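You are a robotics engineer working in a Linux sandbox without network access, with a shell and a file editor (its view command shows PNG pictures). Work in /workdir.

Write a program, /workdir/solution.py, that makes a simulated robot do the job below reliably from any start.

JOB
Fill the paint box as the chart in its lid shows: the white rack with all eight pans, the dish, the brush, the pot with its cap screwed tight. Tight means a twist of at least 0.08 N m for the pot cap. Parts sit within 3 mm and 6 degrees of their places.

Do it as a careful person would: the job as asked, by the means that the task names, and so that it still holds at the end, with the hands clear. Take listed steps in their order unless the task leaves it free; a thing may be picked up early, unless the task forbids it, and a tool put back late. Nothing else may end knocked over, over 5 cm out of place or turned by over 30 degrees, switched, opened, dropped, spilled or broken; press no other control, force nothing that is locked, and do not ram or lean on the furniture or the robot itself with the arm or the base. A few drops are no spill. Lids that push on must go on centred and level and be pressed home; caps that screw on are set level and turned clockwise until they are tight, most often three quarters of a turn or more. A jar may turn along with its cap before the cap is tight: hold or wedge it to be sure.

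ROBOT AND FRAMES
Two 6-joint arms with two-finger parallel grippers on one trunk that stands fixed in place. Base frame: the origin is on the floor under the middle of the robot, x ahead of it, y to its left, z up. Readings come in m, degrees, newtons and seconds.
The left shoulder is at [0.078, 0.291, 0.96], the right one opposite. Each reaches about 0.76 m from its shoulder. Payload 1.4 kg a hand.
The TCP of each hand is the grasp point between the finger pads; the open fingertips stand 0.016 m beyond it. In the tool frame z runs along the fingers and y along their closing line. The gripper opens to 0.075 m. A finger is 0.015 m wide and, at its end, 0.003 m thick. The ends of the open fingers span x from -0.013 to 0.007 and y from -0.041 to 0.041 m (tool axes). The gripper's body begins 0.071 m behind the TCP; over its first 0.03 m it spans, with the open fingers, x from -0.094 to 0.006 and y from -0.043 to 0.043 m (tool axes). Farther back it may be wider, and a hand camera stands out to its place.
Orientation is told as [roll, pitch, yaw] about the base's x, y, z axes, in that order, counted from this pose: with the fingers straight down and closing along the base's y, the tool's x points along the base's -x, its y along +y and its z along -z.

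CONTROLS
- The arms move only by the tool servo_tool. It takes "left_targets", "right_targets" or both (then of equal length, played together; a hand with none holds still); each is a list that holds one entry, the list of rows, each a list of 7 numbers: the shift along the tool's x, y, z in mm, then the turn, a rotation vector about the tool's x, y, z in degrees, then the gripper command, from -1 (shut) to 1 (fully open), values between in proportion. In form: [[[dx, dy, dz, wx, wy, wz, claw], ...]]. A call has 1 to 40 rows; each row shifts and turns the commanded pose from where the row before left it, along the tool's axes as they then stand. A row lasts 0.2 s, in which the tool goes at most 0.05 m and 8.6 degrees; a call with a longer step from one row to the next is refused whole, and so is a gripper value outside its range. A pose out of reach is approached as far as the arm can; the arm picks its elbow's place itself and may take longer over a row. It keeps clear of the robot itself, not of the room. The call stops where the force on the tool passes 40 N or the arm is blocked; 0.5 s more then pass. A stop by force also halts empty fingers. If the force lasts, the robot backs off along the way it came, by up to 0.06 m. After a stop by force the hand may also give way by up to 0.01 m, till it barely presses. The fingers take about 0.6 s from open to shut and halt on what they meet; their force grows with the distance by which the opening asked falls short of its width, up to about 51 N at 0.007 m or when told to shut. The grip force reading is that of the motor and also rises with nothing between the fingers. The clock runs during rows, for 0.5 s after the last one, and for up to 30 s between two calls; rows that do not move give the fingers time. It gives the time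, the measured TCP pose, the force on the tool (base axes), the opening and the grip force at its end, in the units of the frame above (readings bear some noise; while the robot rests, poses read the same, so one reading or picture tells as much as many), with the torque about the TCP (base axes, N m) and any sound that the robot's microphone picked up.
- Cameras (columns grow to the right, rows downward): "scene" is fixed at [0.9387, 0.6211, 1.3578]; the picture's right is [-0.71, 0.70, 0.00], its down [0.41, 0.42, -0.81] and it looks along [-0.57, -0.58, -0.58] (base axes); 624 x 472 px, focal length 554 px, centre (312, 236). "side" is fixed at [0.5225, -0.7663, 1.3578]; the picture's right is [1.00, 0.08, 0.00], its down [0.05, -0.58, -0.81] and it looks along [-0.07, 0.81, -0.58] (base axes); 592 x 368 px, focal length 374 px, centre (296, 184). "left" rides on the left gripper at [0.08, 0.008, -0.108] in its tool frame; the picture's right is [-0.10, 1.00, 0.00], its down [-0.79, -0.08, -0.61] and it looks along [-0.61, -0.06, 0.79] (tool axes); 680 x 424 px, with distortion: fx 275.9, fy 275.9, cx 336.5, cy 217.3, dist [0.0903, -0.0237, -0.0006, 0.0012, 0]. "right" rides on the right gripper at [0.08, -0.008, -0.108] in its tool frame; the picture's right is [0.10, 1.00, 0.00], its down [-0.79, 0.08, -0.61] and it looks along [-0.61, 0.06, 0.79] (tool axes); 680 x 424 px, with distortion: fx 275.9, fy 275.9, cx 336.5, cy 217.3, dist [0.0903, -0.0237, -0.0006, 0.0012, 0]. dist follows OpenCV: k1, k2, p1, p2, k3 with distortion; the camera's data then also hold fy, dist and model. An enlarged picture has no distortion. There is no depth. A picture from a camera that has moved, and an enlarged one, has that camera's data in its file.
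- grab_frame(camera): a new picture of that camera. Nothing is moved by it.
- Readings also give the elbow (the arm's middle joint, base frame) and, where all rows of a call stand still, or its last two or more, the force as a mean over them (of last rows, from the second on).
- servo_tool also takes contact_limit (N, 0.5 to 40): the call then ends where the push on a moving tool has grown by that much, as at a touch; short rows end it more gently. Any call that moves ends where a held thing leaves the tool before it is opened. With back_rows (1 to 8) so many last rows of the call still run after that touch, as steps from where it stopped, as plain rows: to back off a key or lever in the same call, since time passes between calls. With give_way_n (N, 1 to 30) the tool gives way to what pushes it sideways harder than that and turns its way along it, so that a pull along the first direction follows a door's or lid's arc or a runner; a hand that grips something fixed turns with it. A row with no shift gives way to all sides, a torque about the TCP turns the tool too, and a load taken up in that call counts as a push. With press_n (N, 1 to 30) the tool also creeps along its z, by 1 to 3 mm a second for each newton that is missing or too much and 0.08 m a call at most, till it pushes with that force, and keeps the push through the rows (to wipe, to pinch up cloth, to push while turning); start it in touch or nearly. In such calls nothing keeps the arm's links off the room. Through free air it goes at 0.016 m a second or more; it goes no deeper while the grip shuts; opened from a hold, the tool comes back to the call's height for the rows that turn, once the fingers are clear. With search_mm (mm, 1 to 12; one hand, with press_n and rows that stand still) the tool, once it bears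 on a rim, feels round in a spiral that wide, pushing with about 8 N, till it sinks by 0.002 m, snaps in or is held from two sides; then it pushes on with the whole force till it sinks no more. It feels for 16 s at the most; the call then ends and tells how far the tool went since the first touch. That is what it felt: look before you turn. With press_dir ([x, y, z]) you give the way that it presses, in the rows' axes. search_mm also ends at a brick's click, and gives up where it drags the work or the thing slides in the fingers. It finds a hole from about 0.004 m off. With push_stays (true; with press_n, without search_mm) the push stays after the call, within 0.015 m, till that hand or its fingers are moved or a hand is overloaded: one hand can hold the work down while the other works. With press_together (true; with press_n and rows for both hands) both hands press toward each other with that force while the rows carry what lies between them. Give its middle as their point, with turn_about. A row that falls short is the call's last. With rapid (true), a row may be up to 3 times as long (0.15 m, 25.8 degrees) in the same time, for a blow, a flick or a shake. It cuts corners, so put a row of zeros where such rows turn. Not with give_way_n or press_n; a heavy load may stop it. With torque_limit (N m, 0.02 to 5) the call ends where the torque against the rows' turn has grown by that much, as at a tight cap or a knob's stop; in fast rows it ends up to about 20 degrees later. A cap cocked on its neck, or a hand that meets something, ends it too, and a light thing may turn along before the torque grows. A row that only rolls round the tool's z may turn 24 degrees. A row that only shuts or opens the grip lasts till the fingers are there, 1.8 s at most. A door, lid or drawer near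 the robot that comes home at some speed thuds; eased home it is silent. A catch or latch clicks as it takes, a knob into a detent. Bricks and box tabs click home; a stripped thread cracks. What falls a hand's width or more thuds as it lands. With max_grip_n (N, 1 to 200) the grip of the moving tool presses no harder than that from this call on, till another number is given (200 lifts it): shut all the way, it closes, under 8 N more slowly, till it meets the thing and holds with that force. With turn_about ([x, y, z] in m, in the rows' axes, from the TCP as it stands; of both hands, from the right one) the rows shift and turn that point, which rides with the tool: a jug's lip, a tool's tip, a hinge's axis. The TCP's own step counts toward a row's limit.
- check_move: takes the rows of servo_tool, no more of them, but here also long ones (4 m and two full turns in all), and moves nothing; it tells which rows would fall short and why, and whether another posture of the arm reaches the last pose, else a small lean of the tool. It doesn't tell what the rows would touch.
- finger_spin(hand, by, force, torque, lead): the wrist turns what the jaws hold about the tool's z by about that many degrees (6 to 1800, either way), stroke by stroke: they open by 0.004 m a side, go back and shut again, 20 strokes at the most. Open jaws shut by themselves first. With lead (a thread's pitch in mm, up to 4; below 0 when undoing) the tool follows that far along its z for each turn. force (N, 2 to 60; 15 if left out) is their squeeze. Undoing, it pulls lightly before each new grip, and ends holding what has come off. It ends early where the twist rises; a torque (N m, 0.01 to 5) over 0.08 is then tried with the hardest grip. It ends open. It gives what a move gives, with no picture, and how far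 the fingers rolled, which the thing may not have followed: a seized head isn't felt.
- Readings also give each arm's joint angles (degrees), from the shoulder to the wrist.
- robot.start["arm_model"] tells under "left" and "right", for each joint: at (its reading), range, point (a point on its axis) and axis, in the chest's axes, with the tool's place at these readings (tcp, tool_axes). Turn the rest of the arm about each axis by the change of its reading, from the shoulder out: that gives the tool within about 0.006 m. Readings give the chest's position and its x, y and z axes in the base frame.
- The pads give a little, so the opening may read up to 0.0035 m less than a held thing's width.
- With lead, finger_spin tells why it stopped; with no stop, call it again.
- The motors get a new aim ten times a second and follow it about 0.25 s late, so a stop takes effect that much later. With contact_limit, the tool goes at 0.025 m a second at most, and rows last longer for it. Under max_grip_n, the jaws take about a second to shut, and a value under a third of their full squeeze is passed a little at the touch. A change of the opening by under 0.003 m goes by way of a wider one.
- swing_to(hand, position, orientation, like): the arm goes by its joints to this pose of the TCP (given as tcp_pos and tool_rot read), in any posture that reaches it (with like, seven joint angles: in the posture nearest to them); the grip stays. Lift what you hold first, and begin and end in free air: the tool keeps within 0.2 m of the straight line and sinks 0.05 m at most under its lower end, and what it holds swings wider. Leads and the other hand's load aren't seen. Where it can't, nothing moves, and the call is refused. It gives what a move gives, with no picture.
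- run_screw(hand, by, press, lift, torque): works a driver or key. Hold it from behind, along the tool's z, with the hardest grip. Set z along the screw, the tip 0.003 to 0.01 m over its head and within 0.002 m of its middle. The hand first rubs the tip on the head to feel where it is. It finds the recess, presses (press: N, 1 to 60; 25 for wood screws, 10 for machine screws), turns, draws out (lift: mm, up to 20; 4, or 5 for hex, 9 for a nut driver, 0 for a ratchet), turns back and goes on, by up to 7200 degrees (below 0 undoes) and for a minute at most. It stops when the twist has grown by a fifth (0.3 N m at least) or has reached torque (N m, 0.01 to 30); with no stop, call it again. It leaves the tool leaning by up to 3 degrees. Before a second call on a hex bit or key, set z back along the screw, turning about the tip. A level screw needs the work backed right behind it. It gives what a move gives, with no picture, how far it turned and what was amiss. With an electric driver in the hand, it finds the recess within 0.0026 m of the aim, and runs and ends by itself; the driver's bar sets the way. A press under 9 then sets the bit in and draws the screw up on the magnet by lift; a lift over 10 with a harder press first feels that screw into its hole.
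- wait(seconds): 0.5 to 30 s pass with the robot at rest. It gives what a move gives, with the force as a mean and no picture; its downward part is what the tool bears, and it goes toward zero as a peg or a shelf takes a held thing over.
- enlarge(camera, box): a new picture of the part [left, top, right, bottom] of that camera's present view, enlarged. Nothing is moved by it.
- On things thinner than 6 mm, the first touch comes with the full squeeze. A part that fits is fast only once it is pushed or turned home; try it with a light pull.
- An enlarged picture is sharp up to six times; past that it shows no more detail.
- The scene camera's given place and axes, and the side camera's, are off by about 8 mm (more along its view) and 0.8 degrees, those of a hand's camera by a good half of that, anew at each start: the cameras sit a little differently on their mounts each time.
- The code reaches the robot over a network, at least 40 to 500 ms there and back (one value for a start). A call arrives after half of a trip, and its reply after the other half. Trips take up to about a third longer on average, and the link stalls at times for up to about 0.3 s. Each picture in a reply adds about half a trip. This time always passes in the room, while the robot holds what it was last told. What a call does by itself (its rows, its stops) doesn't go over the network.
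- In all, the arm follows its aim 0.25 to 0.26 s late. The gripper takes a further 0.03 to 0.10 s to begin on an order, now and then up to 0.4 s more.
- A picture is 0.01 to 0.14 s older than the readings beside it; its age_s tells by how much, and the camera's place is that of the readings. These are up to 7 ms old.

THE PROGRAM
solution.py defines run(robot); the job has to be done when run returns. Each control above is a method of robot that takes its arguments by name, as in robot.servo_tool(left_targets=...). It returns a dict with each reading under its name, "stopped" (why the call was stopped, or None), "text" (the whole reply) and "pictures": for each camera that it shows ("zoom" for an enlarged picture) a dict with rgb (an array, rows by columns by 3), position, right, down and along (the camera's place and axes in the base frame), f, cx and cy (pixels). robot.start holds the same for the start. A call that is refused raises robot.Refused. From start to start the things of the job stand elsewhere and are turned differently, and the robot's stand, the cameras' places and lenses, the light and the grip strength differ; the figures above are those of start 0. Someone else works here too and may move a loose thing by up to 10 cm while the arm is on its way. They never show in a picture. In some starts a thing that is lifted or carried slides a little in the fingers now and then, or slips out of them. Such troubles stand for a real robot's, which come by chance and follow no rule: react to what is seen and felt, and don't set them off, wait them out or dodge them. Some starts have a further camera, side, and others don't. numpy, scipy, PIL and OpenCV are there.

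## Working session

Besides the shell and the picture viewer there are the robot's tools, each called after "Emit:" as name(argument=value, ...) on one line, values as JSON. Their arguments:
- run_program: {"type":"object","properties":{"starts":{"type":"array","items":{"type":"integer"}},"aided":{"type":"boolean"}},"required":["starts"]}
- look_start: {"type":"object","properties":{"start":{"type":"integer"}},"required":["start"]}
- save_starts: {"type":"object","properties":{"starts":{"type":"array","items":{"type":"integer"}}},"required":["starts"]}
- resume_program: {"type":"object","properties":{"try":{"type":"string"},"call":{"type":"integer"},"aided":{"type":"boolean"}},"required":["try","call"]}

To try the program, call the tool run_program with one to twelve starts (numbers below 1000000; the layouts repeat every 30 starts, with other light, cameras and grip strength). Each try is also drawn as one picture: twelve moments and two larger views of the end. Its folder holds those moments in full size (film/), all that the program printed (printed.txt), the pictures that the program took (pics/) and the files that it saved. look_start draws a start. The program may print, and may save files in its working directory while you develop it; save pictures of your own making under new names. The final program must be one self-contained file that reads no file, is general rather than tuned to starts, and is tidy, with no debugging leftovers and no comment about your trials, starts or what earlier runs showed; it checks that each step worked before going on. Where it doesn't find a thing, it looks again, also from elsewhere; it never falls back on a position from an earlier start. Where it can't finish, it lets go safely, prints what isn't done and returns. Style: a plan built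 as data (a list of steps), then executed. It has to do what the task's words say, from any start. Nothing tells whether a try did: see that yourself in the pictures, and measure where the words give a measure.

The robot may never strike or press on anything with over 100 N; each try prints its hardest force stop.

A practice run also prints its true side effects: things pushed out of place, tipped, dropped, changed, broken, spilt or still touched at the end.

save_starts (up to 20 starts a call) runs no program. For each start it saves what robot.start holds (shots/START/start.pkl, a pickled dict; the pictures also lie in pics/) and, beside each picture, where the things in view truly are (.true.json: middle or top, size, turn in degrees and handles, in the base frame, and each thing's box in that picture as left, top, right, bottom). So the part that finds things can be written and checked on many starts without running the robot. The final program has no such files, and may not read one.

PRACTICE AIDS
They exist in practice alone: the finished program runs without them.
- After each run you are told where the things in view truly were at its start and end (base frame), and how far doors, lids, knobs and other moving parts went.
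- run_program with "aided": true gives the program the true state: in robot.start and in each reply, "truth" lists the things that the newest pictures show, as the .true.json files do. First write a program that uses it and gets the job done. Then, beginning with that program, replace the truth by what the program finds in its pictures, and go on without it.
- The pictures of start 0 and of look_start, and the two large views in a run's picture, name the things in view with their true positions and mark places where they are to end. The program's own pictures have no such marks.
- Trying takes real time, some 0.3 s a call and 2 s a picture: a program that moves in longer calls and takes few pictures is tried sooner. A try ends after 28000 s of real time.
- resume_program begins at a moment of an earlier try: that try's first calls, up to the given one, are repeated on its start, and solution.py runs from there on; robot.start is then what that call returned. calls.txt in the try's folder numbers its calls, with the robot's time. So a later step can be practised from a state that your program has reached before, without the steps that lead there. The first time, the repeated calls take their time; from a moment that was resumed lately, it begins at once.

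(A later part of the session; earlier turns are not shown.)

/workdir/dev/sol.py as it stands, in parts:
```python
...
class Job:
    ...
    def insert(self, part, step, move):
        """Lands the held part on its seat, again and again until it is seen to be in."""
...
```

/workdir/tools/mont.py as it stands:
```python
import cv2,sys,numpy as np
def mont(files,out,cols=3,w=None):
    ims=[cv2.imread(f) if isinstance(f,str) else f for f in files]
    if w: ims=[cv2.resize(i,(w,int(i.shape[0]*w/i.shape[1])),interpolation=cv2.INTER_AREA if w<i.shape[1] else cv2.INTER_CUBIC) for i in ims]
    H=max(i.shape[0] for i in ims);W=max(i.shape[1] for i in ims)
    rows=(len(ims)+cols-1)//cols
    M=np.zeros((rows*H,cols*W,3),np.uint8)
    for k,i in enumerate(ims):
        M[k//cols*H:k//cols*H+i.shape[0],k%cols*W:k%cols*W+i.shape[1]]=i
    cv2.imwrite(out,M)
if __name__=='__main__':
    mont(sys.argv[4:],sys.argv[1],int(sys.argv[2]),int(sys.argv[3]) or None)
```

```bash
cd /workdir; for s in 4 5; do echo == $s; grep -v "found\|surprise" runs/017_start$s/trace.txt | grep "PICK\|TROUB\|SEAT\|LOG\|SOUND\|poor\|set\b\|cpu\|settle" | cut -c1-170; done
```

```text
== 4
[17 43] PICK pink left w 30 lean 8 cost 1.1 1.7  q [ 19.  34. 108.  36.  83. -40.]
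[36 91]  SEAT pink shown q0.81 c1.00 s0.99 [-0.1 -0.2  0.1  0.3 -0.  -0.1] true [-0.6  0.5  0.2] yaw 0 tilt 0
[36 91] PICK purple left w 30 lean 0 cost 2.3 1.5  q [-17.  27. 120.  37.  89.  12.]
[38 100]    poor red 0.16 0.65
[55 141]  SEAT purple shown q0.73 c1.00 s0.99 [-0.1 -0.3  0.2  0.2 -0.1 -0.1] true [-0.4 -0.5  0.2] yaw 0 tilt 0
[55 141] PICK red left w 19 lean 0 cost 3.8 1.5  q [ -9.  67.  47.  70.  89. -96.]
[78 195]  SEAT red shown q0.69 c1.00 s0.99 [-0.1  0.3 -0.1 -0.1 -0.2 -0. ] true [ 0.8 -0.   0.2] yaw 180 tilt 0
[78 195] PICK blue left w 19 lean 8 cost 1.1 1.3  q [ -2.  28. 116.  36.  81. -68.]
[97 244]  SEAT blue shown q0.79 c1.00 s0.99 [ 0.2  0.   0.1 -0.1 -0.   0.1] true [ 0.2 -0.   0.2] yaw 180 tilt 0
[97 244] PICK orange left w 19 lean 8 cost 0.9 1.4  q [ 10.  20. 130.  28.  83. -43.]
[118 294]  SEAT orange shown q0.66 c1.00 s0.99 [ 0.   0.2  0.  -0.1 -0.  -0. ] true [ 0.2 -0.5  0.2] yaw 180 tilt 0
[118 294] PICK green left w 30 lean 0 cost 0.9 1.5  q [  9.  37. 103.  44.  89. -19.]
[138 340]  SEAT green shown q0.82 c1.00 s0.99 [-0.1  0.9  0.3  5.4 -0.4 -0.4] true [-0.3 -0.5  0.2] yaw 0 tilt 0
[138 340] PICK yellow left w 19 lean 8 cost 1.0 1.4  q [-17.  29. 115.  33.  95.  43.]
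[147 365]   settle True 4 [ 0.1  0.3  0.5  0.3  0.  -0.1]
[158 390]   settle True 5 [-0.7 -0.5 -0.8  0.2  0.6  0.3]
[165 402]  SEAT yellow shown q0.71 c1.00 s0.99 [ 0.  -0.1  0.  -0.1  0.1 -0.1] true [-0.3  0.   0.2] yaw 180 tilt 0
[165 402] PICK black left w 19 lean 8 cost 2.5 1.5  q [ 37.  34. 107.  36.  84. -35.]
[167 409]    poor dish 0.08 0.53
[185 450]  SEAT black shown q0.74 c1.00 s0.99 [-0.   0.4 -0.  -0.1  0.  -0. ] true [ 0.3 -0.   0.2] yaw 180 tilt 0
[185 450] PICK rack left w 10.6 lean 24 cost 2.0 2.3  q [ -1.  35. 103.  21.  89.   3.]
[205 497]   settle False 8 [ 1.9 -1.4  3.7 -0.3 -0.3  0.2]
[212 511]  SEAT rack hidden q0.57 c1.00 s0.21 [ 0.1  0.1  0.  -0.2 -0.2 -0.2] true [0.5 0.  0.2] yaw 0 tilt 0
[212 511] PICK dish right w 46 lean 8 cost 1.2 1.6  q [ 9. 43. 91. 40. 91. 24.]
[231 562]   settle True 5 [ 0.4  0.3  0.3 -0.1 -0.2 -0.2]
[238 575]  SEAT dish shown q0.56 c1.00 s0.99 [ 0.  -0.1  0.1  0.  -0.1 -0.2] true [-0.  -1.  -0.1] yaw 180 tilt 0
[238 575] PICK brush right w 11.5 lean 0 cost 1.1 1.5  q [ 27.  28. 119.  34.  88. -57.]
[258 627]  SEAT brush shown q0.87 c1.00 s0.97 [-0.1 -0.3 -0.1 -0.1 -0.  -0.1] true [-0.  -1.   0.5] yaw 0 tilt 15
[258 627] PICK pot left w 40 lean 0 cost 1.2 1.4  q [42. 52. 75. 57. 88. 31.]
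[281 687]  SEAT pot shown q0.69 c1.00 s0.99 [-0.   0.1  0.  -0.1  0.2  0. ] true [-0.   0.  -0.1] yaw 180 tilt 0
[281 687] PICK cap right w 37 lean 24 cost 2.0 3.9  q [ 8. 52. 76. 29. 85. -7.]
[311 769]    LOG 1.0 [0.08, 0.05, 0.04, 0.06, 0.08, 0.07] False [ 0.   0.  -1.   0.2  0.1  0. ]
[324 798]    LOG 1.8 [0.04, 0.03, 0.05, 0.08, 0.03, 0.06] False [ 0.   0.  -1.8  0.1 -0.   0. ]
[337 827]    LOG 2.4 [0.07, 0.04, 0.06, 0.09, 0.08, 0.05] False [ 0.   0.  -2.4  0.1 -0.   0. ]
[351 858]    LOG 3.2 [0.05, 0.06, 0.08, -0.01, 0.05, 0.08] False [ 0.   0.  -3.2  0.  -0.   0. ]
[365 889]    LOG 4.0 [0.05, 0.08, 0.07, 0.05, 0.05, 0.03] False [-0.  0. -4. -0. -0.  0.]
[370 901]   settle True 5 [ 0.3  0.1 -0.4  0.5  0.2  0.1]
[381 925]    LOG 4.7 [0.12, 0.08, 0.07, 0.07, 0.05, 0.04] False [ 0.   0.  -4.7  0.   0.   0. ]
[387 938]   settle True 6 [ 0.5  0.2  0.7  0.9  0.6 -0.2]
[398 962]    LOG 5.4 [0.1, 0.08, 0.09, 0.03, 0.07, 0.06] False [ 0.   0.  -5.4  0.1  0.1  0. ]
[412 993]    LOG 6.3 [0.06, 0.05, 0.05, 0.07, 0.1, 0.18] False [ 0.   0.  -6.3 -0.1  0.1  0. ]
[418 1006]   settle True 6 [0.6 0.8 0.7 1.6 0.5 0.6]
[425 1020]    LOG 6.3 [0.3, 0.21] True [ 0.   0.  -6.3 -0.1 -0.   0. ]
[432 1034]    LOG 6.3 [0.37, 0.22] True [ 0.   0.  -6.3 -0.1  0.   0. ]
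[435 1040]  SEAT cap shown q0.97 c1.00 s1.00 [-0.   0.3  0.2 -0.2 -0.   0. ] true [ 0.   0.  -7.1] yaw -80 tilt 0
[438 1054]  SEAT pink shown q0.81 c1.00 s0.99 [-0.  -0.2  0.3  0.3  0.1 -0.1] true [-0.6  0.5  0.2] yaw 0 tilt 0
[438 1054]  SEAT purple shown q0.87 c1.00 s0.97 [ 0.1 -0.1  0.4  0.1  0.1 -0. ] true [-0.3  0.5  0.2] yaw 0 tilt 0
[438 1054]  SEAT red shown q0.79 c1.00 s0.97 [-0.1  0.1 -0.1 -0.1 -0.2 -0. ] true [-0.2  0.   0.2] yaw 180 tilt 0
[438 1054]  SEAT blue shown q0.81 c1.00 s0.98 [ 0.2 -0.1  0.3 -0.1  0.1  0.1] true [-0.8  0.   0.2] yaw 180 tilt 0
[438 1054]  SEAT orange shown q0.74 c1.00 s0.97 [-0.1 -0.1 -0.1 -0.1  0.1  0. ] true [0.3 0.5 0.2] yaw 179 tilt 0
[438 1054]  SEAT green shown q0.77 c1.00 s0.99 [-0.1  1.2  0.8  4.7 -0.  -0.2] true [-1.2  0.5  0.2] yaw 0 tilt 0
[438 1054]  SEAT yellow shown q0.80 c1.00 s0.98 [ 0.1 -0.1  0.1 -0.1  0.2 -0.3] true [0.7 0.  0.2] yaw 180 tilt 0
[438 1054]  SEAT black shown q0.58 c1.00 s0.95 [0.2 0.2 0.4 0.2 0.1 0.1] true [-0.7 -0.   0.2] yaw 180 tilt 0
[438 1054]  SEAT rack hidden q0.64 c1.00 s0.25 [ 0.   0.3  0.1  0.  -0.9 -0. ] true [ 0.5 -0.7  0.2] yaw 0 tilt 0
[438 1054]  SEAT dish shown q0.69 c1.00 s0.99 [ 0.1 -0.1  0.1  0.1 -0.5 -0.1] true [-0.5 -0.9 -0.1] yaw 179 tilt 0
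[438 1054]  SEAT brush shown q0.85 c1.00 s0.99 [-0.  -0.4  0.   0.1  0.1 -0.1] true [-0.5 -0.2  0.5] yaw -1 tilt 15
[438 1054]  SEAT pot hidden q0.67 c1.00 s0.24 [-0.2 -0.2  0.3  0.3  0.1 -0.6] true [ 0.5 -0.6 -0.1] yaw 179 tilt 0
[438 1054]  SEAT cap shown q0.93 c1.00 s1.00 [ 0.1  0.2  0.4 -0.2  0.  -0. ] true [ 0.   0.  -7.1] yaw -80 tilt 0
[441 1070]  SEAT pink shown q0.81 c1.00 s0.95 [ 0.  -0.1  0.4  0.3  0.2 -0.2] true [-0.6  0.5  0.2] yaw 0 tilt 0
[441 1070]  SEAT purple shown q0.83 c1.00 s0.99 [0.1 0.1 0.6 0.1 0.2 0.1] true [-0.3  0.5  0.2] yaw 0 tilt 0
[441 1070]  SEAT red shown q0.81 c1.00 s0.98 [ 0.2  0.2 -0.2 -2.7  2.4  0.9] true [-0.2  0.   0.2] yaw 180 tilt 0
[441 1070]  SEAT blue shown q0.76 c1.00 s0.98 [ 0.1  0.1  0.4 -0.1 -0.   0.1] true [-0.8  0.   0.2] yaw 180 tilt 0
[441 1070]  SEAT orange shown q0.73 c1.00 s0.97 [-0.1  0.1  0.1 -0.2  0.3 -0. ] true [0.3 0.5 0.2] yaw 179 tilt 0
[441 1070]  SEAT green shown q0.83 c1.00 s0.99 [-0.2  1.6  1.2  4.2  0.1 -0.2] true [-1.2  0.5  0.2] yaw 0 tilt 0
[441 1070]  SEAT yellow shown q0.77 c1.00 s0.98 [ 0.1  0.   0.3 -0.2  0.3 -0.3] true [0.7 0.  0.2] yaw 180 tilt 0
[441 1070]  SEAT black shown q0.66 c1.00 s0.99 [0.3 0.5 0.6 0.2 0.3 0.3] true [-0.7 -0.   0.2] yaw 180 tilt 0
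[441 1070]  SEAT rack hidden q0.58 c1.00 s0.23 [ 0.1 -0.1  0.3 -0.2 -1.  -0.1] true [ 0.5 -0.7  0.2] yaw 0 tilt 0
[441 1070]  SEAT dish shown q0.70 c1.00 s0.99 [ 0.3 -0.2  0.2  0.1 -0.6 -0.1] true [-0.5 -0.9 -0.1] yaw 179 tilt 0
[441 1070]  SEAT brush shown q0.91 c1.00 s0.99 [ 0.1 -0.4  0.1 -0.1  0.2 -0.1] true [-0.5 -0.2  0.5] yaw -1 tilt 15
[441 1070]  SEAT pot hidden q0.78 c1.00 s0.31 [-0.2 -0.2  0.3  0.7  0.  -0.6] true [ 0.5 -0.6 -0.1] yaw 179 tilt 0
[441 1070]  SEAT cap shown q0.98 c1.00 s1.00 [ 0.2  0.2  0.5 -0.3  0.  -0. ] true [ 0.   0.  -7.1] yaw -80 tilt 0
[443 1081] cpu 76
== 5
[22 56] TROUBLE no grasp fits the place of the pink
[22 56] TROUBLE no grasp fits the place of the pink
[22 56] PICK purple left w 19 lean 30 cost 3.0 3.9  q [ 42.  65.  50.  49. 114.  54.]
[44 106]   settle False 8 [-4.9  0.5 -9.   0.5  1.2  0. ]
[58 131]   settle False 8 [ 2.8 -0.5  4.6 -0.2 -0.2  0.5]
[62 136] TROUBLE the left arm cannot reach there
[63 139]  set down at [0.47 0.18] 0.0
[72 158]  set err [-2.   0.7 -1. ] z 0.768 tilt 0
[74 161] PICK purple left w 19 lean 30 cost 4.0 8.8  q [ 19.  30. 117.   6.  99.  15.]
[83 177]   settle True 4 [-0.4 -0.3 -0.6  0.1  0.4 -0.3]
[98 204]  SEAT purple shown q0.76 c1.00 s0.98 [ 0.1  0.   0.1 -0.   0.4 -0.2] true [-0.2  0.3  0.2] yaw 180 tilt 0
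[98 204] PICK red left w 19 lean 30 cost 3.0 3.0  q [ -2.  64.  51.  69.  59. -97.]
[116 246]   settle True 4 [ 0.5 -0.4  0.9  0.1 -0.5 -0.3]
[123 256]  SEAT red shown q0.76 c1.00 s0.97 [-0.   0.1 -0.1 -0.1  0.3  0.2] true [ 0.1 -0.5  0.2] yaw 0 tilt 0
[123 256] PICK blue left w 19 lean 36 cost 3.0 3.7  q [  7.  50.  80.  53. 125.  91.]
[145 301]   settle False 8 [-0.8 -0.  -0.2  0.1  0.3 -0.3]
[152 311]  SEAT blue shown q0.79 c1.00 s0.97 [ 0.1  0.1  0.1 -0.1  0.4 -0. ] true [-0.3 -0.5  0.2] yaw 180 tilt 0
[152 311] PICK orange left w 19 lean 30 cost 2.2 2.8  q [ 20.  44.  91.  25.  67. -46.]
[174 354]   settle False 8 [-0.2  0.2 -1.3  0.   0.3 -0. ]
[181 364]  SEAT orange shown q0.70 c1.00 s0.97 [ 0.  -0.   0.   0.1  0.2  0. ] true [0.2 0.3 0.2] yaw 0 tilt 0
[181 364] PICK green left w 19 lean 36 cost 4.0 4.3  q [  14.   51.   78.   63.   54. -111.]
[201 415]   settle True 4 [ 0.3 -0.  -1.  -0.2  0.1  0.1]
[208 425]  SEAT green shown q0.81 c1.00 s0.97 [ 0.   0.  -0.  -0.1  0.3 -0.1] true [ 1.  -0.3  0.2] yaw 180 tilt 0
[208 425] PICK yellow left w 19 lean 30 cost 2.1 3.0  q [ 13.  33. 111.  12. 107.  32.]
[229 464]  SEAT yellow shown q0.74 c0.84 s0.97 [-0.  -0.3  0.   0.   0.2 -0.2] true [-0.4  1.   0.2] yaw 0 tilt 0
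[229 464] PICK black left w 19 lean 46 cost 3.9 6.0  q [ 25.  57.  69.  49. 135.  80.]
[240 485]   settle True 6 [ 0.5  0.1 -0.1 -0.3  0.7  0.1]
[254 512]   settle False 8 [ 1.5 -0.5  3.1 -0.5  0.7  0.7]
[261 522]  SEAT black shown q0.72 c1.00 s1.00 [-2.8  0.2  0.8  0.5  2.8  0.8] true [ 0.5 -0.   0.2] yaw 180 tilt 0
[261 522] PICK pink left w 19 lean 30 cost 6.8 5.2  q [ 47.  68.  44.  51. 113.  50.]
[289 569]  SEAT pink shown q0.72 c1.00 s0.98 [ 0.1  0.   0.1 -0.1  0.1 -0.4] true [-0.2 -0.3  0.2] yaw 179 tilt 0
[289 569] PICK rack left w 10.6 lean 30 cost 4.0 2.8 spot q [ 9. 68. 42. 42. 97. 13.]
[301 590]   settle True 7 [ 0.8  0.2 -0.1 -0.  -0.   0.4]
[303 594]  set down at [ 0.47 -0.  ] 0.0
[312 610]  set err [-2.1  0.1  0.4] z 0.774 tilt 0
[312 610] PICK rack right w 10.6 lean 36 cost 3.7 3.5  q [ 43.  42.  93.  15. 114.  37.]
[332 655]   settle False 8 [ 2.8  0.1  1.2 -0.2 -0.3 -0.2]
[339 666]  SEAT rack hidden q0.59 c1.00 s0.24 [ 0.1 -0.1  0.2 -0.1 -0.3  0. ] true [-0.5 -1.   0.2] yaw 0 tilt 0
[339 666] PICK dish right w 36 lean 24 cost 2.1 1.9 spot q [-4. 56. 66. 32. 93.  3.]
[349 685]  set down at [ 0.48 -0.21] -14.999999999999998
[358 705]  set err [-2.   1.6  0.4] z 0.768 tilt 0
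[358 705] PICK dish right w 46 lean 24 cost 1.7 2.3  q [ 15.  34. 107.  16. 103.  28.]
[380 749]  SEAT dish shown q0.55 c1.00 s0.99 [ 0.1 -0.   0.2  0.1 -0.2 -0.2] true [-0.  -0.  -0.1] yaw 180 tilt 0
[380 749] PICK brush right w 11.5 lean 0 cost 3.1 1.9  q [-6. 51. 79. 49. 91. 84.]
[397 790]   settle True 4 [ 0.4  0.6 -0.3  0.3 -0.7  0.1]
[404 801]  SEAT brush shown q0.90 c1.00 s1.00 [ 0.4 -0.2 -0.   0.1  0.1 -0. ] true [ 1.  -1.   0.5] yaw 180 tilt 11
[404 801] PICK pot right w 40 lean 46 cost 6.2 4.1  q [ -2.  72.  45.  16. 102.  11.]
[428 850]  SEAT pot shown q0.87 c1.00 s0.94 [-0.  -0.2  0.1  0.2 -0.2  0. ] true [-0.  -1.  -0.1] yaw 180 tilt 0
[428 850] PICK cap right w 37 lean 30 cost 2.0 5.1  q [  1.  27. 124.  -2.  92.   1.]
    arm.settle(goal(step.rim + 4 * MM), part.local[:3, 3], tolerance)
  File "/workdir/dev/sol.py", line 954, in settle
[445 888] cpu 80
```

View /workdir/runs/017_start10/film.png

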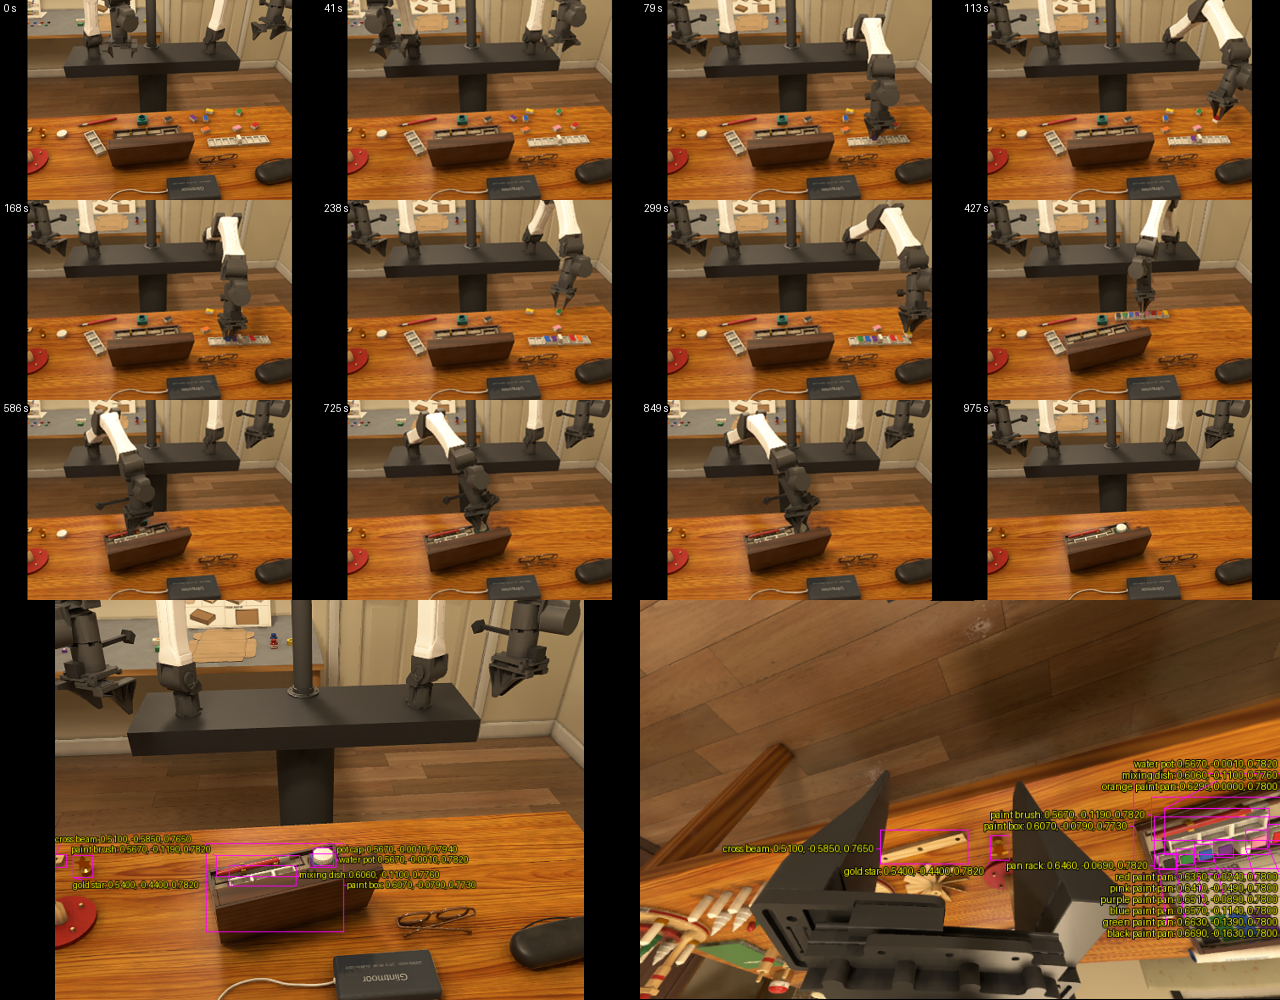

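```bash
cd /workdir; grep -v "found\|surprise" runs/017_start10/trace.txt | awk '{n=substr($2,1,length($2)-1)+0; if (n>330 && n<520) print}' | cut -c1-170; grep "LOG" runs/017_start10/trace.txt | cut -c1-150
```

```text
[170 332]   glide err [ 1.1 -0.3  3.1 -0.2 -0.4 -0.2]
[170 332]  held w 17.9 in hand [-0.05  0.   -0.71  0.   -0.03  0.  ]
[172 337]   sight [-1.5 -0.6 27.  -0.1 -0.  -0.1] q [0.49, 0.57] true [-2.6 -1.1 27.2] yaw -180 tilt 0
[173 339]   glide err [ 2.5 -0.   4.1 -0.  -0.6 -0.2]
[174 339]   sight [-2.6 -0.2  6.2 -0.1  0.6  0. ] q [0.48, 0.54] true [-3.6 -1.2  6.2] yaw -180 tilt 1
[180 349]   press moved [-0.2  0.1 -0.2  0.   0.1  0.1] F [0.0, 0.2, 4.8]
[181 349]   sight [-0.2  0.7 -0.5 -1.4  0.4 -1.4] q [0.46, 0.42] true [ 0.1 -0.1  0.2] yaw -179 tilt 0
[184 353]  SEAT black shown q0.71 c1.00 s0.97 [-0.   0.3 -0.  -0.1  0.3 -0.1] true [ 0.1 -0.1  0.2] yaw -180 tilt 0
[184 353] PICK pink left w 19 lean 24 cost 3.7 4.3  q [ -2.  57.  65.  50.  68. -70.]
[186 360]  approached True err [-4.  -5.2 -0.8] z 0.768 tilt 0
[194 375]   glide err [ 1.   0.   3.   0.1 -0.5 -0.2]
[194 375]  held w 17.9 in hand [-1.3   0.05 -1.65 -0.04 -0.19  0.03]
[196 382]   sight [-3.1 -0.2 24.1  0.   0.2  0.1] q [0.51, 0.6] true [-3.  -0.6 24.2] yaw -180 tilt 1
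[198 385]   sight [ 1.1 -0.5 10.7 -0.1 -0.4 -0. ] q [0.52, 0.5] true [ 1.  -0.4 10.2] yaw -180 tilt 0
[202 392]   glide err [-0.9  0.2 -4.3  0.1  0.2  0. ]
[204 395]   press moved [-1.  -0.5 -1.4 -0.2  0.2  0. ] F [-4.0, 0.1, 5.3]
[205 395]   sight [ 0.1  0.4  1.8 -0.1 -0.2 -0.2] q [0.58, 0.49] true [-0.1  0.5  2.2] yaw -180 tilt 1
[207 400]   glide err [ 2.1 -0.2  3.6 -0.  -0.6 -0.1]
[208 400]  SEAT pink shown q0.73 c1.00 s0.98 [-0.   0.2 -0.  -0.1  0.  -0.1] true [0.6 0.5 0.2] yaw -180 tilt 0
[208 400] PICK rack left w 10.6 lean 24 cost 2.7 1.9 spot q [ 2. 64. 48. 44. 90. -1.]
[210 404]  approached True err [-5.2 -4.7 -0.9] z 0.774 tilt 0
[215 414]   glide err [ 5.2 -0.3  8.6 -0.1 -1.7 -0.1]
[215 414]  held w 11.1 in hand [-0.53  0.    0.24 -0.01 -0.15  0.  ]
[215 414]  set down at [0.47 0.09] 0.0
[218 422]   glide err [ 4.  -1.   5.  -0.2 -1.1 -0. ]
[221 427]   press moved [ 0.2 -0.1  0.2 -0.  -0.1  0. ] F [0.4, -0.4, 3.5]
[224 430]  set err [-6.  -2.9 -0.1] z 0.774 tilt 0
[224 430] PICK rack right w 10.6 lean 36 cost 4.1 3.6  q [ 50.  57.  64.  31. 115.  43.]
[227 443]  approached True err [-5.8 -2.8 -0.3] z 0.774 tilt 0
[228 446]   glide err [ 1.4  1.5  3.8  0.3 -0.2  0.1]
[234 456]   glide err [ 4.7  3.6 13.2  1.2 -1.3 -0.2]
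[234 456]  held w 10.6 in hand [-0.53 -0.02  0.58  0.05 -0.78  0.  ]
[236 460]   sight [-11.2  -2.6  14.2  -0.6   1.3  -0.2] q [0.8, 0.57] true [-11.1  -1.4  14.2] yaw 180 tilt 2
[237 464]   glide err [ 0.6 -0.   4.7  0.3 -0.2  0.1]
[238 464]   sight [-0.9  0.   4.5 -0.2  0.3  0. ] q [0.81, 0.61] true [-0.4  0.2  4.2] yaw 180 tilt 1
[246 477]   settle False 8 [ 1.   0.7  3.4  0.2 -0.   0. ]
[249 482]   press moved [-0.5 -0.1 -1.   0.1 -0.1 -0. ] F [3.4, 1.2, 9.6]
[250 482]   sight [ 0.6  0.2  0.5 -0.1 -0.1 -0. ] q [0.8, 0.65] true [0.7 1.  0.2] yaw 180 tilt 1
[252 488]   glide err [-2.8 -1.5 -8.4 -0.4  0.8  0.1]
[253 488]  SEAT rack hidden q0.71 c1.00 s0.22 [0.2 0.  0.2 0.1 0.1 0.2] true [0.7 1.  0.2] yaw 180 tilt 0
[253 488] PICK dish right w 46 lean 30 cost 2.9 2.5  q [ 11.  63.  52.  52. 118.  69.]
[255 494]  approached True err [-7.8 -2.5  0.3] z 0.768 tilt 0
[266 512]   settle False 8 [ 1.5  0.4  1.3  0.8 -0.   0.1]
[268 516]  held w 45.1 in hand [-0.49  0.03 -1.34 -0.04  0.8  -0.  ]
[354 688]    LOG 1.0 [0.1, 0.11, 0.07, 0.09] False [ 0.1 -0.1 -1.   0.3 -0.2  0. ]
[366 708]    LOG 1.3 [0.09, 0.08, 0.11, 0.1] False [ 0.   0.  -1.3  0.2 -0.1 -0. ]
[376 725]    LOG 1.8 [0.08, 0.07, 0.05, 0.09] False [ 0.  -0.  -1.8  0.  -0.1 -0. ]
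[393 754]    LOG 2.3 [0.1, 0.1, 0.07, 0.04] False [ 0.   0.  -2.3  0.2 -0.1 -0. ]
[402 769]    LOG 2.8 [0.1, 0.08, 0.06, 0.07] False [ 0.1 -0.  -2.8  0.2 -0.2  0. ]
[413 788]    LOG 3.3 [0.07, 0.11, 0.06, 0.08] False [ 0.1 -0.  -3.3  0.1 -0.1 -0. ]
[424 806]    LOG 3.8 [0.14, 0.03, 0.1, 0.07] False [ 0.1 -0.  -3.8  0.1 -0.1 -0. ]
[435 825]    LOG 4.4 [0.09, 0.07, 0.1, 0.08] False [ 0.1 -0.1 -4.4  0.2 -0.1  0. ]
[444 840]    LOG 4.8 [0.09, 0.12, 0.12, 0.14] False [ 0.1 -0.1 -4.8  0.1 -0.1 -0. ]
[461 869]    LOG 5.3 [0.08, 0.05, 0.1, 0.08] False [ 0.1 -0.1 -5.3  0.1 -0.1 -0. ]
[474 891]    LOG 5.8 [0.09, 0.11, 0.1, 0.11] False [ 0.1 -0.1 -5.8  0.2 -0.1  0. ]
[487 912]    LOG 6.3 [0.08, 0.07, 0.18, 0.19] False [ 0.1 -0.  -6.3  0.1  0.   0. ]
[499 931]    LOG 6.3 [0.17, 0.28] True [ 0.1 -0.1 -6.3  0.2 -0.  -0. ]
[511 951]    LOG 6.3 [0.21, 0.37] True [ 0.1 -0.1 -6.3  0.1 -0.1 -0. ]
```

```bash
cd /workdir; grep -v "surprise" runs/017_start7/trace.txt | grep "PICK\|TROUB\|UNSEAT\|LOG\|SOUND\|poor\|set\b\|cpu\|settle" | cut -c1-170
```

```text
[25 62] PICK pink left w 19 lean 30 cost 2.6 3.5  q [ 26.  58.  64.  52.  61. -75.]
[47 115] PICK purple left w 19 lean 30 cost 2.4 3.7  q [ 11.  48.  82.  42. 119.  72.]
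[71 164] PICK red left w 19 lean 30 cost 2.8 2.7  q [  1.  61.  58.  62. 121.  88.]
[87 201]   settle True 4 [-0.1 -0.5 -0.6  1.1  0.   0.5]
[94 211] PICK blue left w 19 lean 30 cost 2.1 3.3  q [ 10.  32. 114.   7.  79. -20.]
[114 254] PICK orange left w 19 lean 30 cost 2.2 2.7  q [25. 41. 98. 12. 89. -2.]
[133 292] PICK green left w 19 lean 46 cost 6.2 3.9  q [  6.  72.  44.  27. 118.  30.]
[151 326]   settle True 5 [ 0.4 -0.5  0.6  0.3 -0.4  0.9]
[158 336] PICK yellow left w 19 lean 30 cost 2.5 2.7  q [  4.  55.  70.  39.  65. -54.]
[178 376] PICK black left w 30 lean 16 cost 2.3 1.5 spot q [16. 66. 47. 53. 90. -0.]
[186 393]  set down at [0.47 0.06] -90.0
[195 410]  set err [5.7 1.6 0.7] z 0.768 tilt 0
[195 410] PICK black left w 19 lean 36 cost 2.7 3.6  q [ 23.  45.  91.  30.  57. -64.]
[216 457] TROUBLE no way to bring the rack to its place
[218 462] TROUBLE no way to bring the rack to its place
[218 462] PICK dish right w 46 lean 36 cost 2.8 3.2  q [  7.  50.  84.  14. 104.  18.]
[240 510]   settle False 8 [ 1.6  1.1  0.6 -0.  -0.8 -0.1]
[247 522] PICK brush right w 11.5 lean 8 cost 3.2 2.6  q [ 13.  54.  71.  56.  84. -78.]
[270 570] PICK pot left w 40 lean 36 cost 2.9 3.6  q [ 35.  53.  76.  21.  70. -31.]
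[292 623] PICK cap left w 37 lean 42 cost 3.8 5.5  q [ 41.  65.  56.  29.  59. -41.]
[319 679]    LOG 1.0 [0.07, 0.07, 0.08, 0.08, 0.07] False [-0.   0.1 -1.  -0.  -0.9  0. ]
[327 693]   settle False 8 [-0.1 -0.3  0.8  0.5 -2.5  0.1]
[337 711]    LOG 1.6 [0.04, 0.08, 0.1, 0.06, 0.07] False [ 0.   0.1 -1.6 -0.  -0.8 -0. ]
[345 726]   settle False 8 [ 0.3 -0.2  0.4  0.7 -2.7  0.2]
[355 744]    LOG 2.2 [0.05, 0.11, 0.05, 0.13, 0.01] False [ 0.   0.1 -2.2 -0.1 -0.8 -0. ]
[359 752]   settle True 4 [ 0.5 -0.1 -0.2  1.4 -0.6  1.6]
[369 770]    LOG 2.8 [0.06, 0.07, 0.1, 0.06, 0.05] False [ 0.   0.1 -2.8 -0.  -0.6 -0. ]
[380 790]    LOG 3.5 [0.05, 0.11, 0.11, 0.03, 0.13] False [ 0.   0.1 -3.5 -0.1 -0.6 -0. ]
[390 808]    LOG 4.2 [0.07, 0.02, 0.05, 0.07, 0.05] False [-0.   0.1 -4.2 -0.1 -0.5  0. ]
[402 830]    LOG 4.8 [0.1, 0.05, 0.07, 0.03, 0.04] False [-0.   0.  -4.8 -0.1 -0.3 -0. ]
[413 850]    LOG 5.5 [0.05, 0.08, 0.09, 0.09, 0.06] False [-0.   0.1 -5.5 -0.1 -0.5 -0. ]
[423 869]    LOG 6.1 [0.06, 0.04, 0.06, 0.1, 0.09] False [ 0.   0.1 -6.1 -0.1 -0.5  0. ]
[434 888]    LOG 6.4 [0.05, 0.1, 0.18, 0.4] True [-0.   0.1 -6.4 -0.1 -0.4 -0. ]
[438 896]   settle True 4 [-0.  -0.3  0.4  0.8 -0.4  0.8]
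[446 909] TROUBLE the left arm was stopped: stopped in row 2 (left hand): the held thing left the tool; the commanded pose is now the measured one
[475 977] TROUBLE the cap is not to be seen
[475 977] PICK rack left w 10.6 lean 30 cost 3.2 2.5 spot q [ 6. 63. 53. 36. 96.  9.]
[486 1004]  set down at [0.48 0.06] 0.0
[495 1022]  set err [ 5.8  1.1 -0.1] z 0.774 tilt 0
[495 1022] PICK rack right w 10.6 lean 50 cost 6.2 5.1  q [ 50.  50.  87.   8. 127.  37.]
[517 1071]   settle False 8 [-7.2  9.6 -9.7 -0.6  2.6  2.5]
[531 1096]   settle False 8 [-9.  -2.2 -8.8 -1.9 -1.2  0.3]
[545 1126]   settle False 8 [-6.9 -2.7 -7.5 -1.8 -0.9  0.4]
[559 1154]   settle False 8 [-5.7 -0.7 -7.6 -1.2  2.3  0.9]
[573 1180]   settle False 8 [-7.3 -1.3 -7.3 -1.9 -1.1  0.2]
[587 1206]   settle False 8 [-6.5 -2.4 -8.2 -1.6 -1.1  0.3]
[601 1233]   settle False 8 [-7.7 -2.6 -8.  -1.9  0.1  0.1]
[615 1259]   settle False 8 [-6.9 -3.8 -7.7 -1.1  1.2  0.1]
[619 1265] TROUBLE the rack does not go in
[620 1268]  set down at [ 0.48 -0.06] 0.0
[629 1286]  set err [ 6.8  2.1 -0.4] z 0.774 tilt 0
[657 1355] TROUBLE the cap is not to be seen
[661 1374]    poor pot 0.11 0.99
[661 1374]  UNSEATED pot shown q0.11 c0.25 s0.99  true [-75.7  18.7  -2.1] yaw -9 tilt 90
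[662 1381] cpu 108
```

```bash
cd /workdir; cat dev/rec.py dev/dbg.py; grep -v "surprise" runs/017_start7/trace.txt | awk '{n=substr($1,2)+0; if (n>=424 && n<480) print}' | cut -c1-170; ls runs/017_start7/dbg | tr '\n' ' ' | tail -c 900; sed -n '430,450p' runs/017_start7/calls.txt | cut -c1-250
```

```text
import pickle,time,cv2,numpy as np
class Rec:
    """Wraps the robot; logs calls, with pictures as PNG/JPEG bytes."""
    def __init__(s,robot):
        s._r=robot;s.start=robot.start;s.Refused=robot.Refused;s.log=[('start',{},s.pack(robot.start))];s.truth={}
        s.note(robot.start)
    def note(s,r):
        for t in r.get('truth',[]): s.truth[t['name']]=t
    def pack(s,r):
        r={k:v for k,v in r.items() if k not in('arm_model',)}
        if r.get('pictures'): r['pictures']={k:{**p,'rgb':cv2.imencode('.png',p['rgb'])[1]} for k,p in r['pictures'].items()}
        return r
    def __getattr__(s,name):
        def call(**k):
            r=getattr(s._r,name)(**k);s.log.append((name,k,s.pack(r)));s.note(r);return r
        return call
    def save(s,name='rec.pkl'):
        for i in range(0,len(s.log),200): pickle.dump(s.log[i:i+200],open(name+str(i//200),'wb'))
def unpack(r):
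    r=dict(r)
    if r.get('pictures'): r['pictures']={k:{**p,'rgb':cv2.imdecode(p['rgb'],1)} for k,p in r['pictures'].items()}
    return r
def load(run):
    import glob
    return [x for f in sorted(glob.glob(f'/workdir/runs/{run}/rec.pkl*'),key=lambda f:int(f.split('pkl')[1])) for x in pickle.load(open(f,'rb'))]
class Replay:
    class Refused(Exception): pass
    def __init__(s,run):
        s.log=load(run);s.start=unpack(s.log[0][2]);s.i=0;s.truth={t['name']:t for t in s.start.get('truth',[])}
    def __getattr__(s,name):
        def call(**k):
            if name=='enlarge' and s.log[s.i+1][0]!='enlarge':
                n,kk,r=s.log[s.i];p=list(unpack(r)['pictures'].values())[0];print('(no zoom)');return {'pictures':{'zoom':p}}
            s.i+=1;n,kk,r=s.log[s.i]
            if (n in('enlarge','grab_frame'))!=(name in('enlarge','grab_frame')): raise RuntimeError(f'replay {s.i}: {n} vs {name}')
            r=unpack(r)
            for t in r.get('truth',[]): s.truth[t['name']]=t
            if n in('enlarge','grab_frame'):
                p=list(r['pictures'].values())[0];r['pictures']={'zoom':p,kk['camera']:p}
            return r
        return call
import sys; sys.path.insert(0,'/workdir/tools')
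from sol import *
import sol
from mont import mont
np.set_printoptions(precision=2,suppress=True,linewidth=170)
U=np.repeat([1e3,1/DEG],3)
NAME={'paint box':'box','pan rack':'rack','mixing dish':'dish','paint brush':'brush','water pot':'pot','pot cap':'cap',**{c+' paint pan':c for c in PAINTS}}
def tpose(t): return on_table(*t['centre'][:2],(t['yaw']+90)*DEG)
def truths(tr): return {NAME[n]:tpose(t) for n,t in tr.items() if n in NAME}
def perr(name,T,Tt):
    per={'pot':90,'cap':1e-3,'box':360,'brush':360}.get(name,180);d=(yaw_of(T)-yaw_of(Tt))/DEG
    return np.r_[(T[:2,3]-Tt[:2,3])*1e3,(d+per/2)%per-per/2]
def draw(view,items,k=1,others=()):
    im=cv2.resize(np.clip(view.rgb[:,:,::-1],0,255).astype(np.uint8),None,fx=k,fy=k,interpolation=cv2.INTER_CUBIC)
    for i,(shape,T) in enumerate(items):
        o=Outline(view,shape,T,[*items[:i],*items[i+1:],*others],2000,1.5)
        for u in view.project(apply(T,o.points)): cv2.circle(im,tuple(int(x) for x in (((u+.5)*k-.5)*8).round()),5,(0,255,0),-1,cv2.LINE_AA,3)
    return im
[434 888]    LOG 6.4 [0.05, 0.1, 0.18, 0.4] True [-0.   0.1 -6.4 -0.1 -0.4 -0. ]
[438 896]   settle True 4 [-0.  -0.3  0.4  0.8 -0.4  0.8]
[446 909] TROUBLE the left arm was stopped: stopped in row 2 (left hand): the held thing left the tool; the commanded pose is now the measured one
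[448 914]   glide err [ 1.1 -1.7  6.2 -0.1 -0.4 -0.1]
[475 977] TROUBLE the cap is not to be seen
[475 977] PICK rack left w 10.6 lean 30 cost 3.2 2.5 spot q [ 6. 63. 53. 36. 96.  9.]
[478 989]  approached True err [5.  1.5 0.6] z 0.774 tilt 0
0183.jpg 0188.jpg 0195.jpg 0197.jpg 0200.jpg 0205.jpg 0207.jpg 0213.jpg 0216.jpg 0218.jpg 0221.jpg 0224.jpg 0230.jpg 0232.jpg 0244.jpg 0247.jpg 0249.jpg 0252.jpg 0259.jpg 0261.jpg 0267.jpg 0270.jpg 0273.jpg 0276.jpg 0282.jpg 0284.jpg 0289.jpg 0292.jpg 0294.jpg 0297.jpg 0303.jpg 0305.jpg 0310.jpg 0319.jpg 0337.jpg 0355.jpg 0369.jpg 0380.jpg 0390.jpg 0402.jpg 0413.jpg 0423.jpg 0434.jpg 0449.jpg 0451.jpg 0453.jpg 0455.jpg 0457.jpg 0459.jpg 0461.jpg 0463.jpg 0465.jpg 0467.jpg 0469.jpg 0471.jpg 0473.jpg 0474.jpg 0475.jpg 0478.jpg 0481.jpg 0488.jpg 0495.jpg 0498.jpg 0499.jpg 0502.jpg 0507.jpg 0509.jpg 0521.jpg 0523.jpg 0535.jpg 0537.jpg 0549.jpg 0551.jpg 0563.jpg 0565.jpg 0577.jpg 0579.jpg 0591.jpg 0593.jpg 0605.jpg 0607.jpg 0619.jpg 0622.jpg 0629.jpg 0631.jpg 0633.jpg 0635.jpg 0637.jpg 0639.jpg 0641.jpg 0643.jpg 0645.jpg 0647.jpg 0649.jpg 0651.jpg 0653.jpg 0655.jpg 0656.jpg 0657.jpg 0661.jpg 430 880.7 s servo_tool
431 881.8 s servo_tool
432 883.4 s servo_tool
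433 888.5 s servo_tool
434 888.8 s enlarge
435 891.0 s servo_tool
436 892.8 s servo_tool
437 894.5 s servo_tool
438 896.2 s servo_tool
439 898.5 s servo_tool
440 899.9 s servo_tool
441 901.7 s servo_tool
442 903.6 s servo_tool
443 905.5 s servo_tool
444 907.2 s servo_tool
445 908.4 s servo_tool
446 909.3 s swing_to
447 911.3 s servo_tool
448 914.4 s servo_tool
449 914.7 s grab_frame
450 921.1 s servo_tool
```

```bash
cd /workdir; python - <<'E'
import sys; sys.path.insert(0,'dev')
from rec import *
import pickle,glob
print(glob.glob('runs/017_start10/rec*'))
E
grep "box" runs/017_start10/trace.txt | cut -c1-150; tail -30 runs/017_start5/trace.txt | cut -c1-170
```

```text
['runs/017_start10/rec.pkl1', 'runs/017_start10/rec.pkl0', 'runs/017_start10/rec.pkl2']
[5 8]    found box [600. -56.] err [-6.7 -3.8 -1.3] z 0.773 tilt 0
    self.insert(part, step, move)
    ~~~~~~~~~~~^^^^^^^^^^^^^^^^^^
  File "/workdir/dev/sol.py", line 1556, in insert
    arm.settle(goal(step.rim + 4 * MM), part.local[:3, 3], tolerance)
    ~~~~~~~~~~^^^^^^^^^^^^^^^^^^^^^^^^^^^^^^^^^^^^^^^^^^^^^^^^^^^^^^^
  File "/workdir/dev/tr.py", line 19, in f
    r=o(self,*a,**k)
  File "/workdir/dev/sol.py", line 954, in settle
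    self.nudge_joints(np.array(min(options)[1]))
    ~~~~~~~~~~~~~~~~~^^^^^^^^^^^^^^^^^^^^^^^^^^^
  File "/workdir/dev/tr.py", line 19, in f
    r=o(self,*a,**k)
  File "/workdir/dev/sol.py", line 964, in nudge_joints
    self.send([peak + TWITCH, peak - TWITCH, peak + TWITCH, start + change - TWITCH, start + change])
    ~~~~~~~~~^^^^^^^^^^^^^^^^^^^^^^^^^^^^^^^^^^^^^^^^^^^^^^^^^^^^^^^^^^^^^^^^^^^^^^^^^^^^^^^^^^^^^^^^
  File "/workdir/dev/tr.py", line 19, in f
    r=o(self,*a,**k)
  File "/workdir/dev/tr.py", line 19, in f
    r=o(self,*a,**k)
  File "/workdir/dev/sol.py", line 897, in send
    reply = self.robot.servo_tool(**{f"{self.hand}_targets": [rows]}, **options)
  File "/workdir/dev/rec.py", line 15, in call
    r=getattr(s._r,name)(**k);s.log.append((name,k,s.pack(r)));s.note(r);return r
    return self._answer()
           ~~~~~~~~~~~~^^
Refused: row 1 steps farther than a row can; nothing moved
[445 888] cpu 80
```

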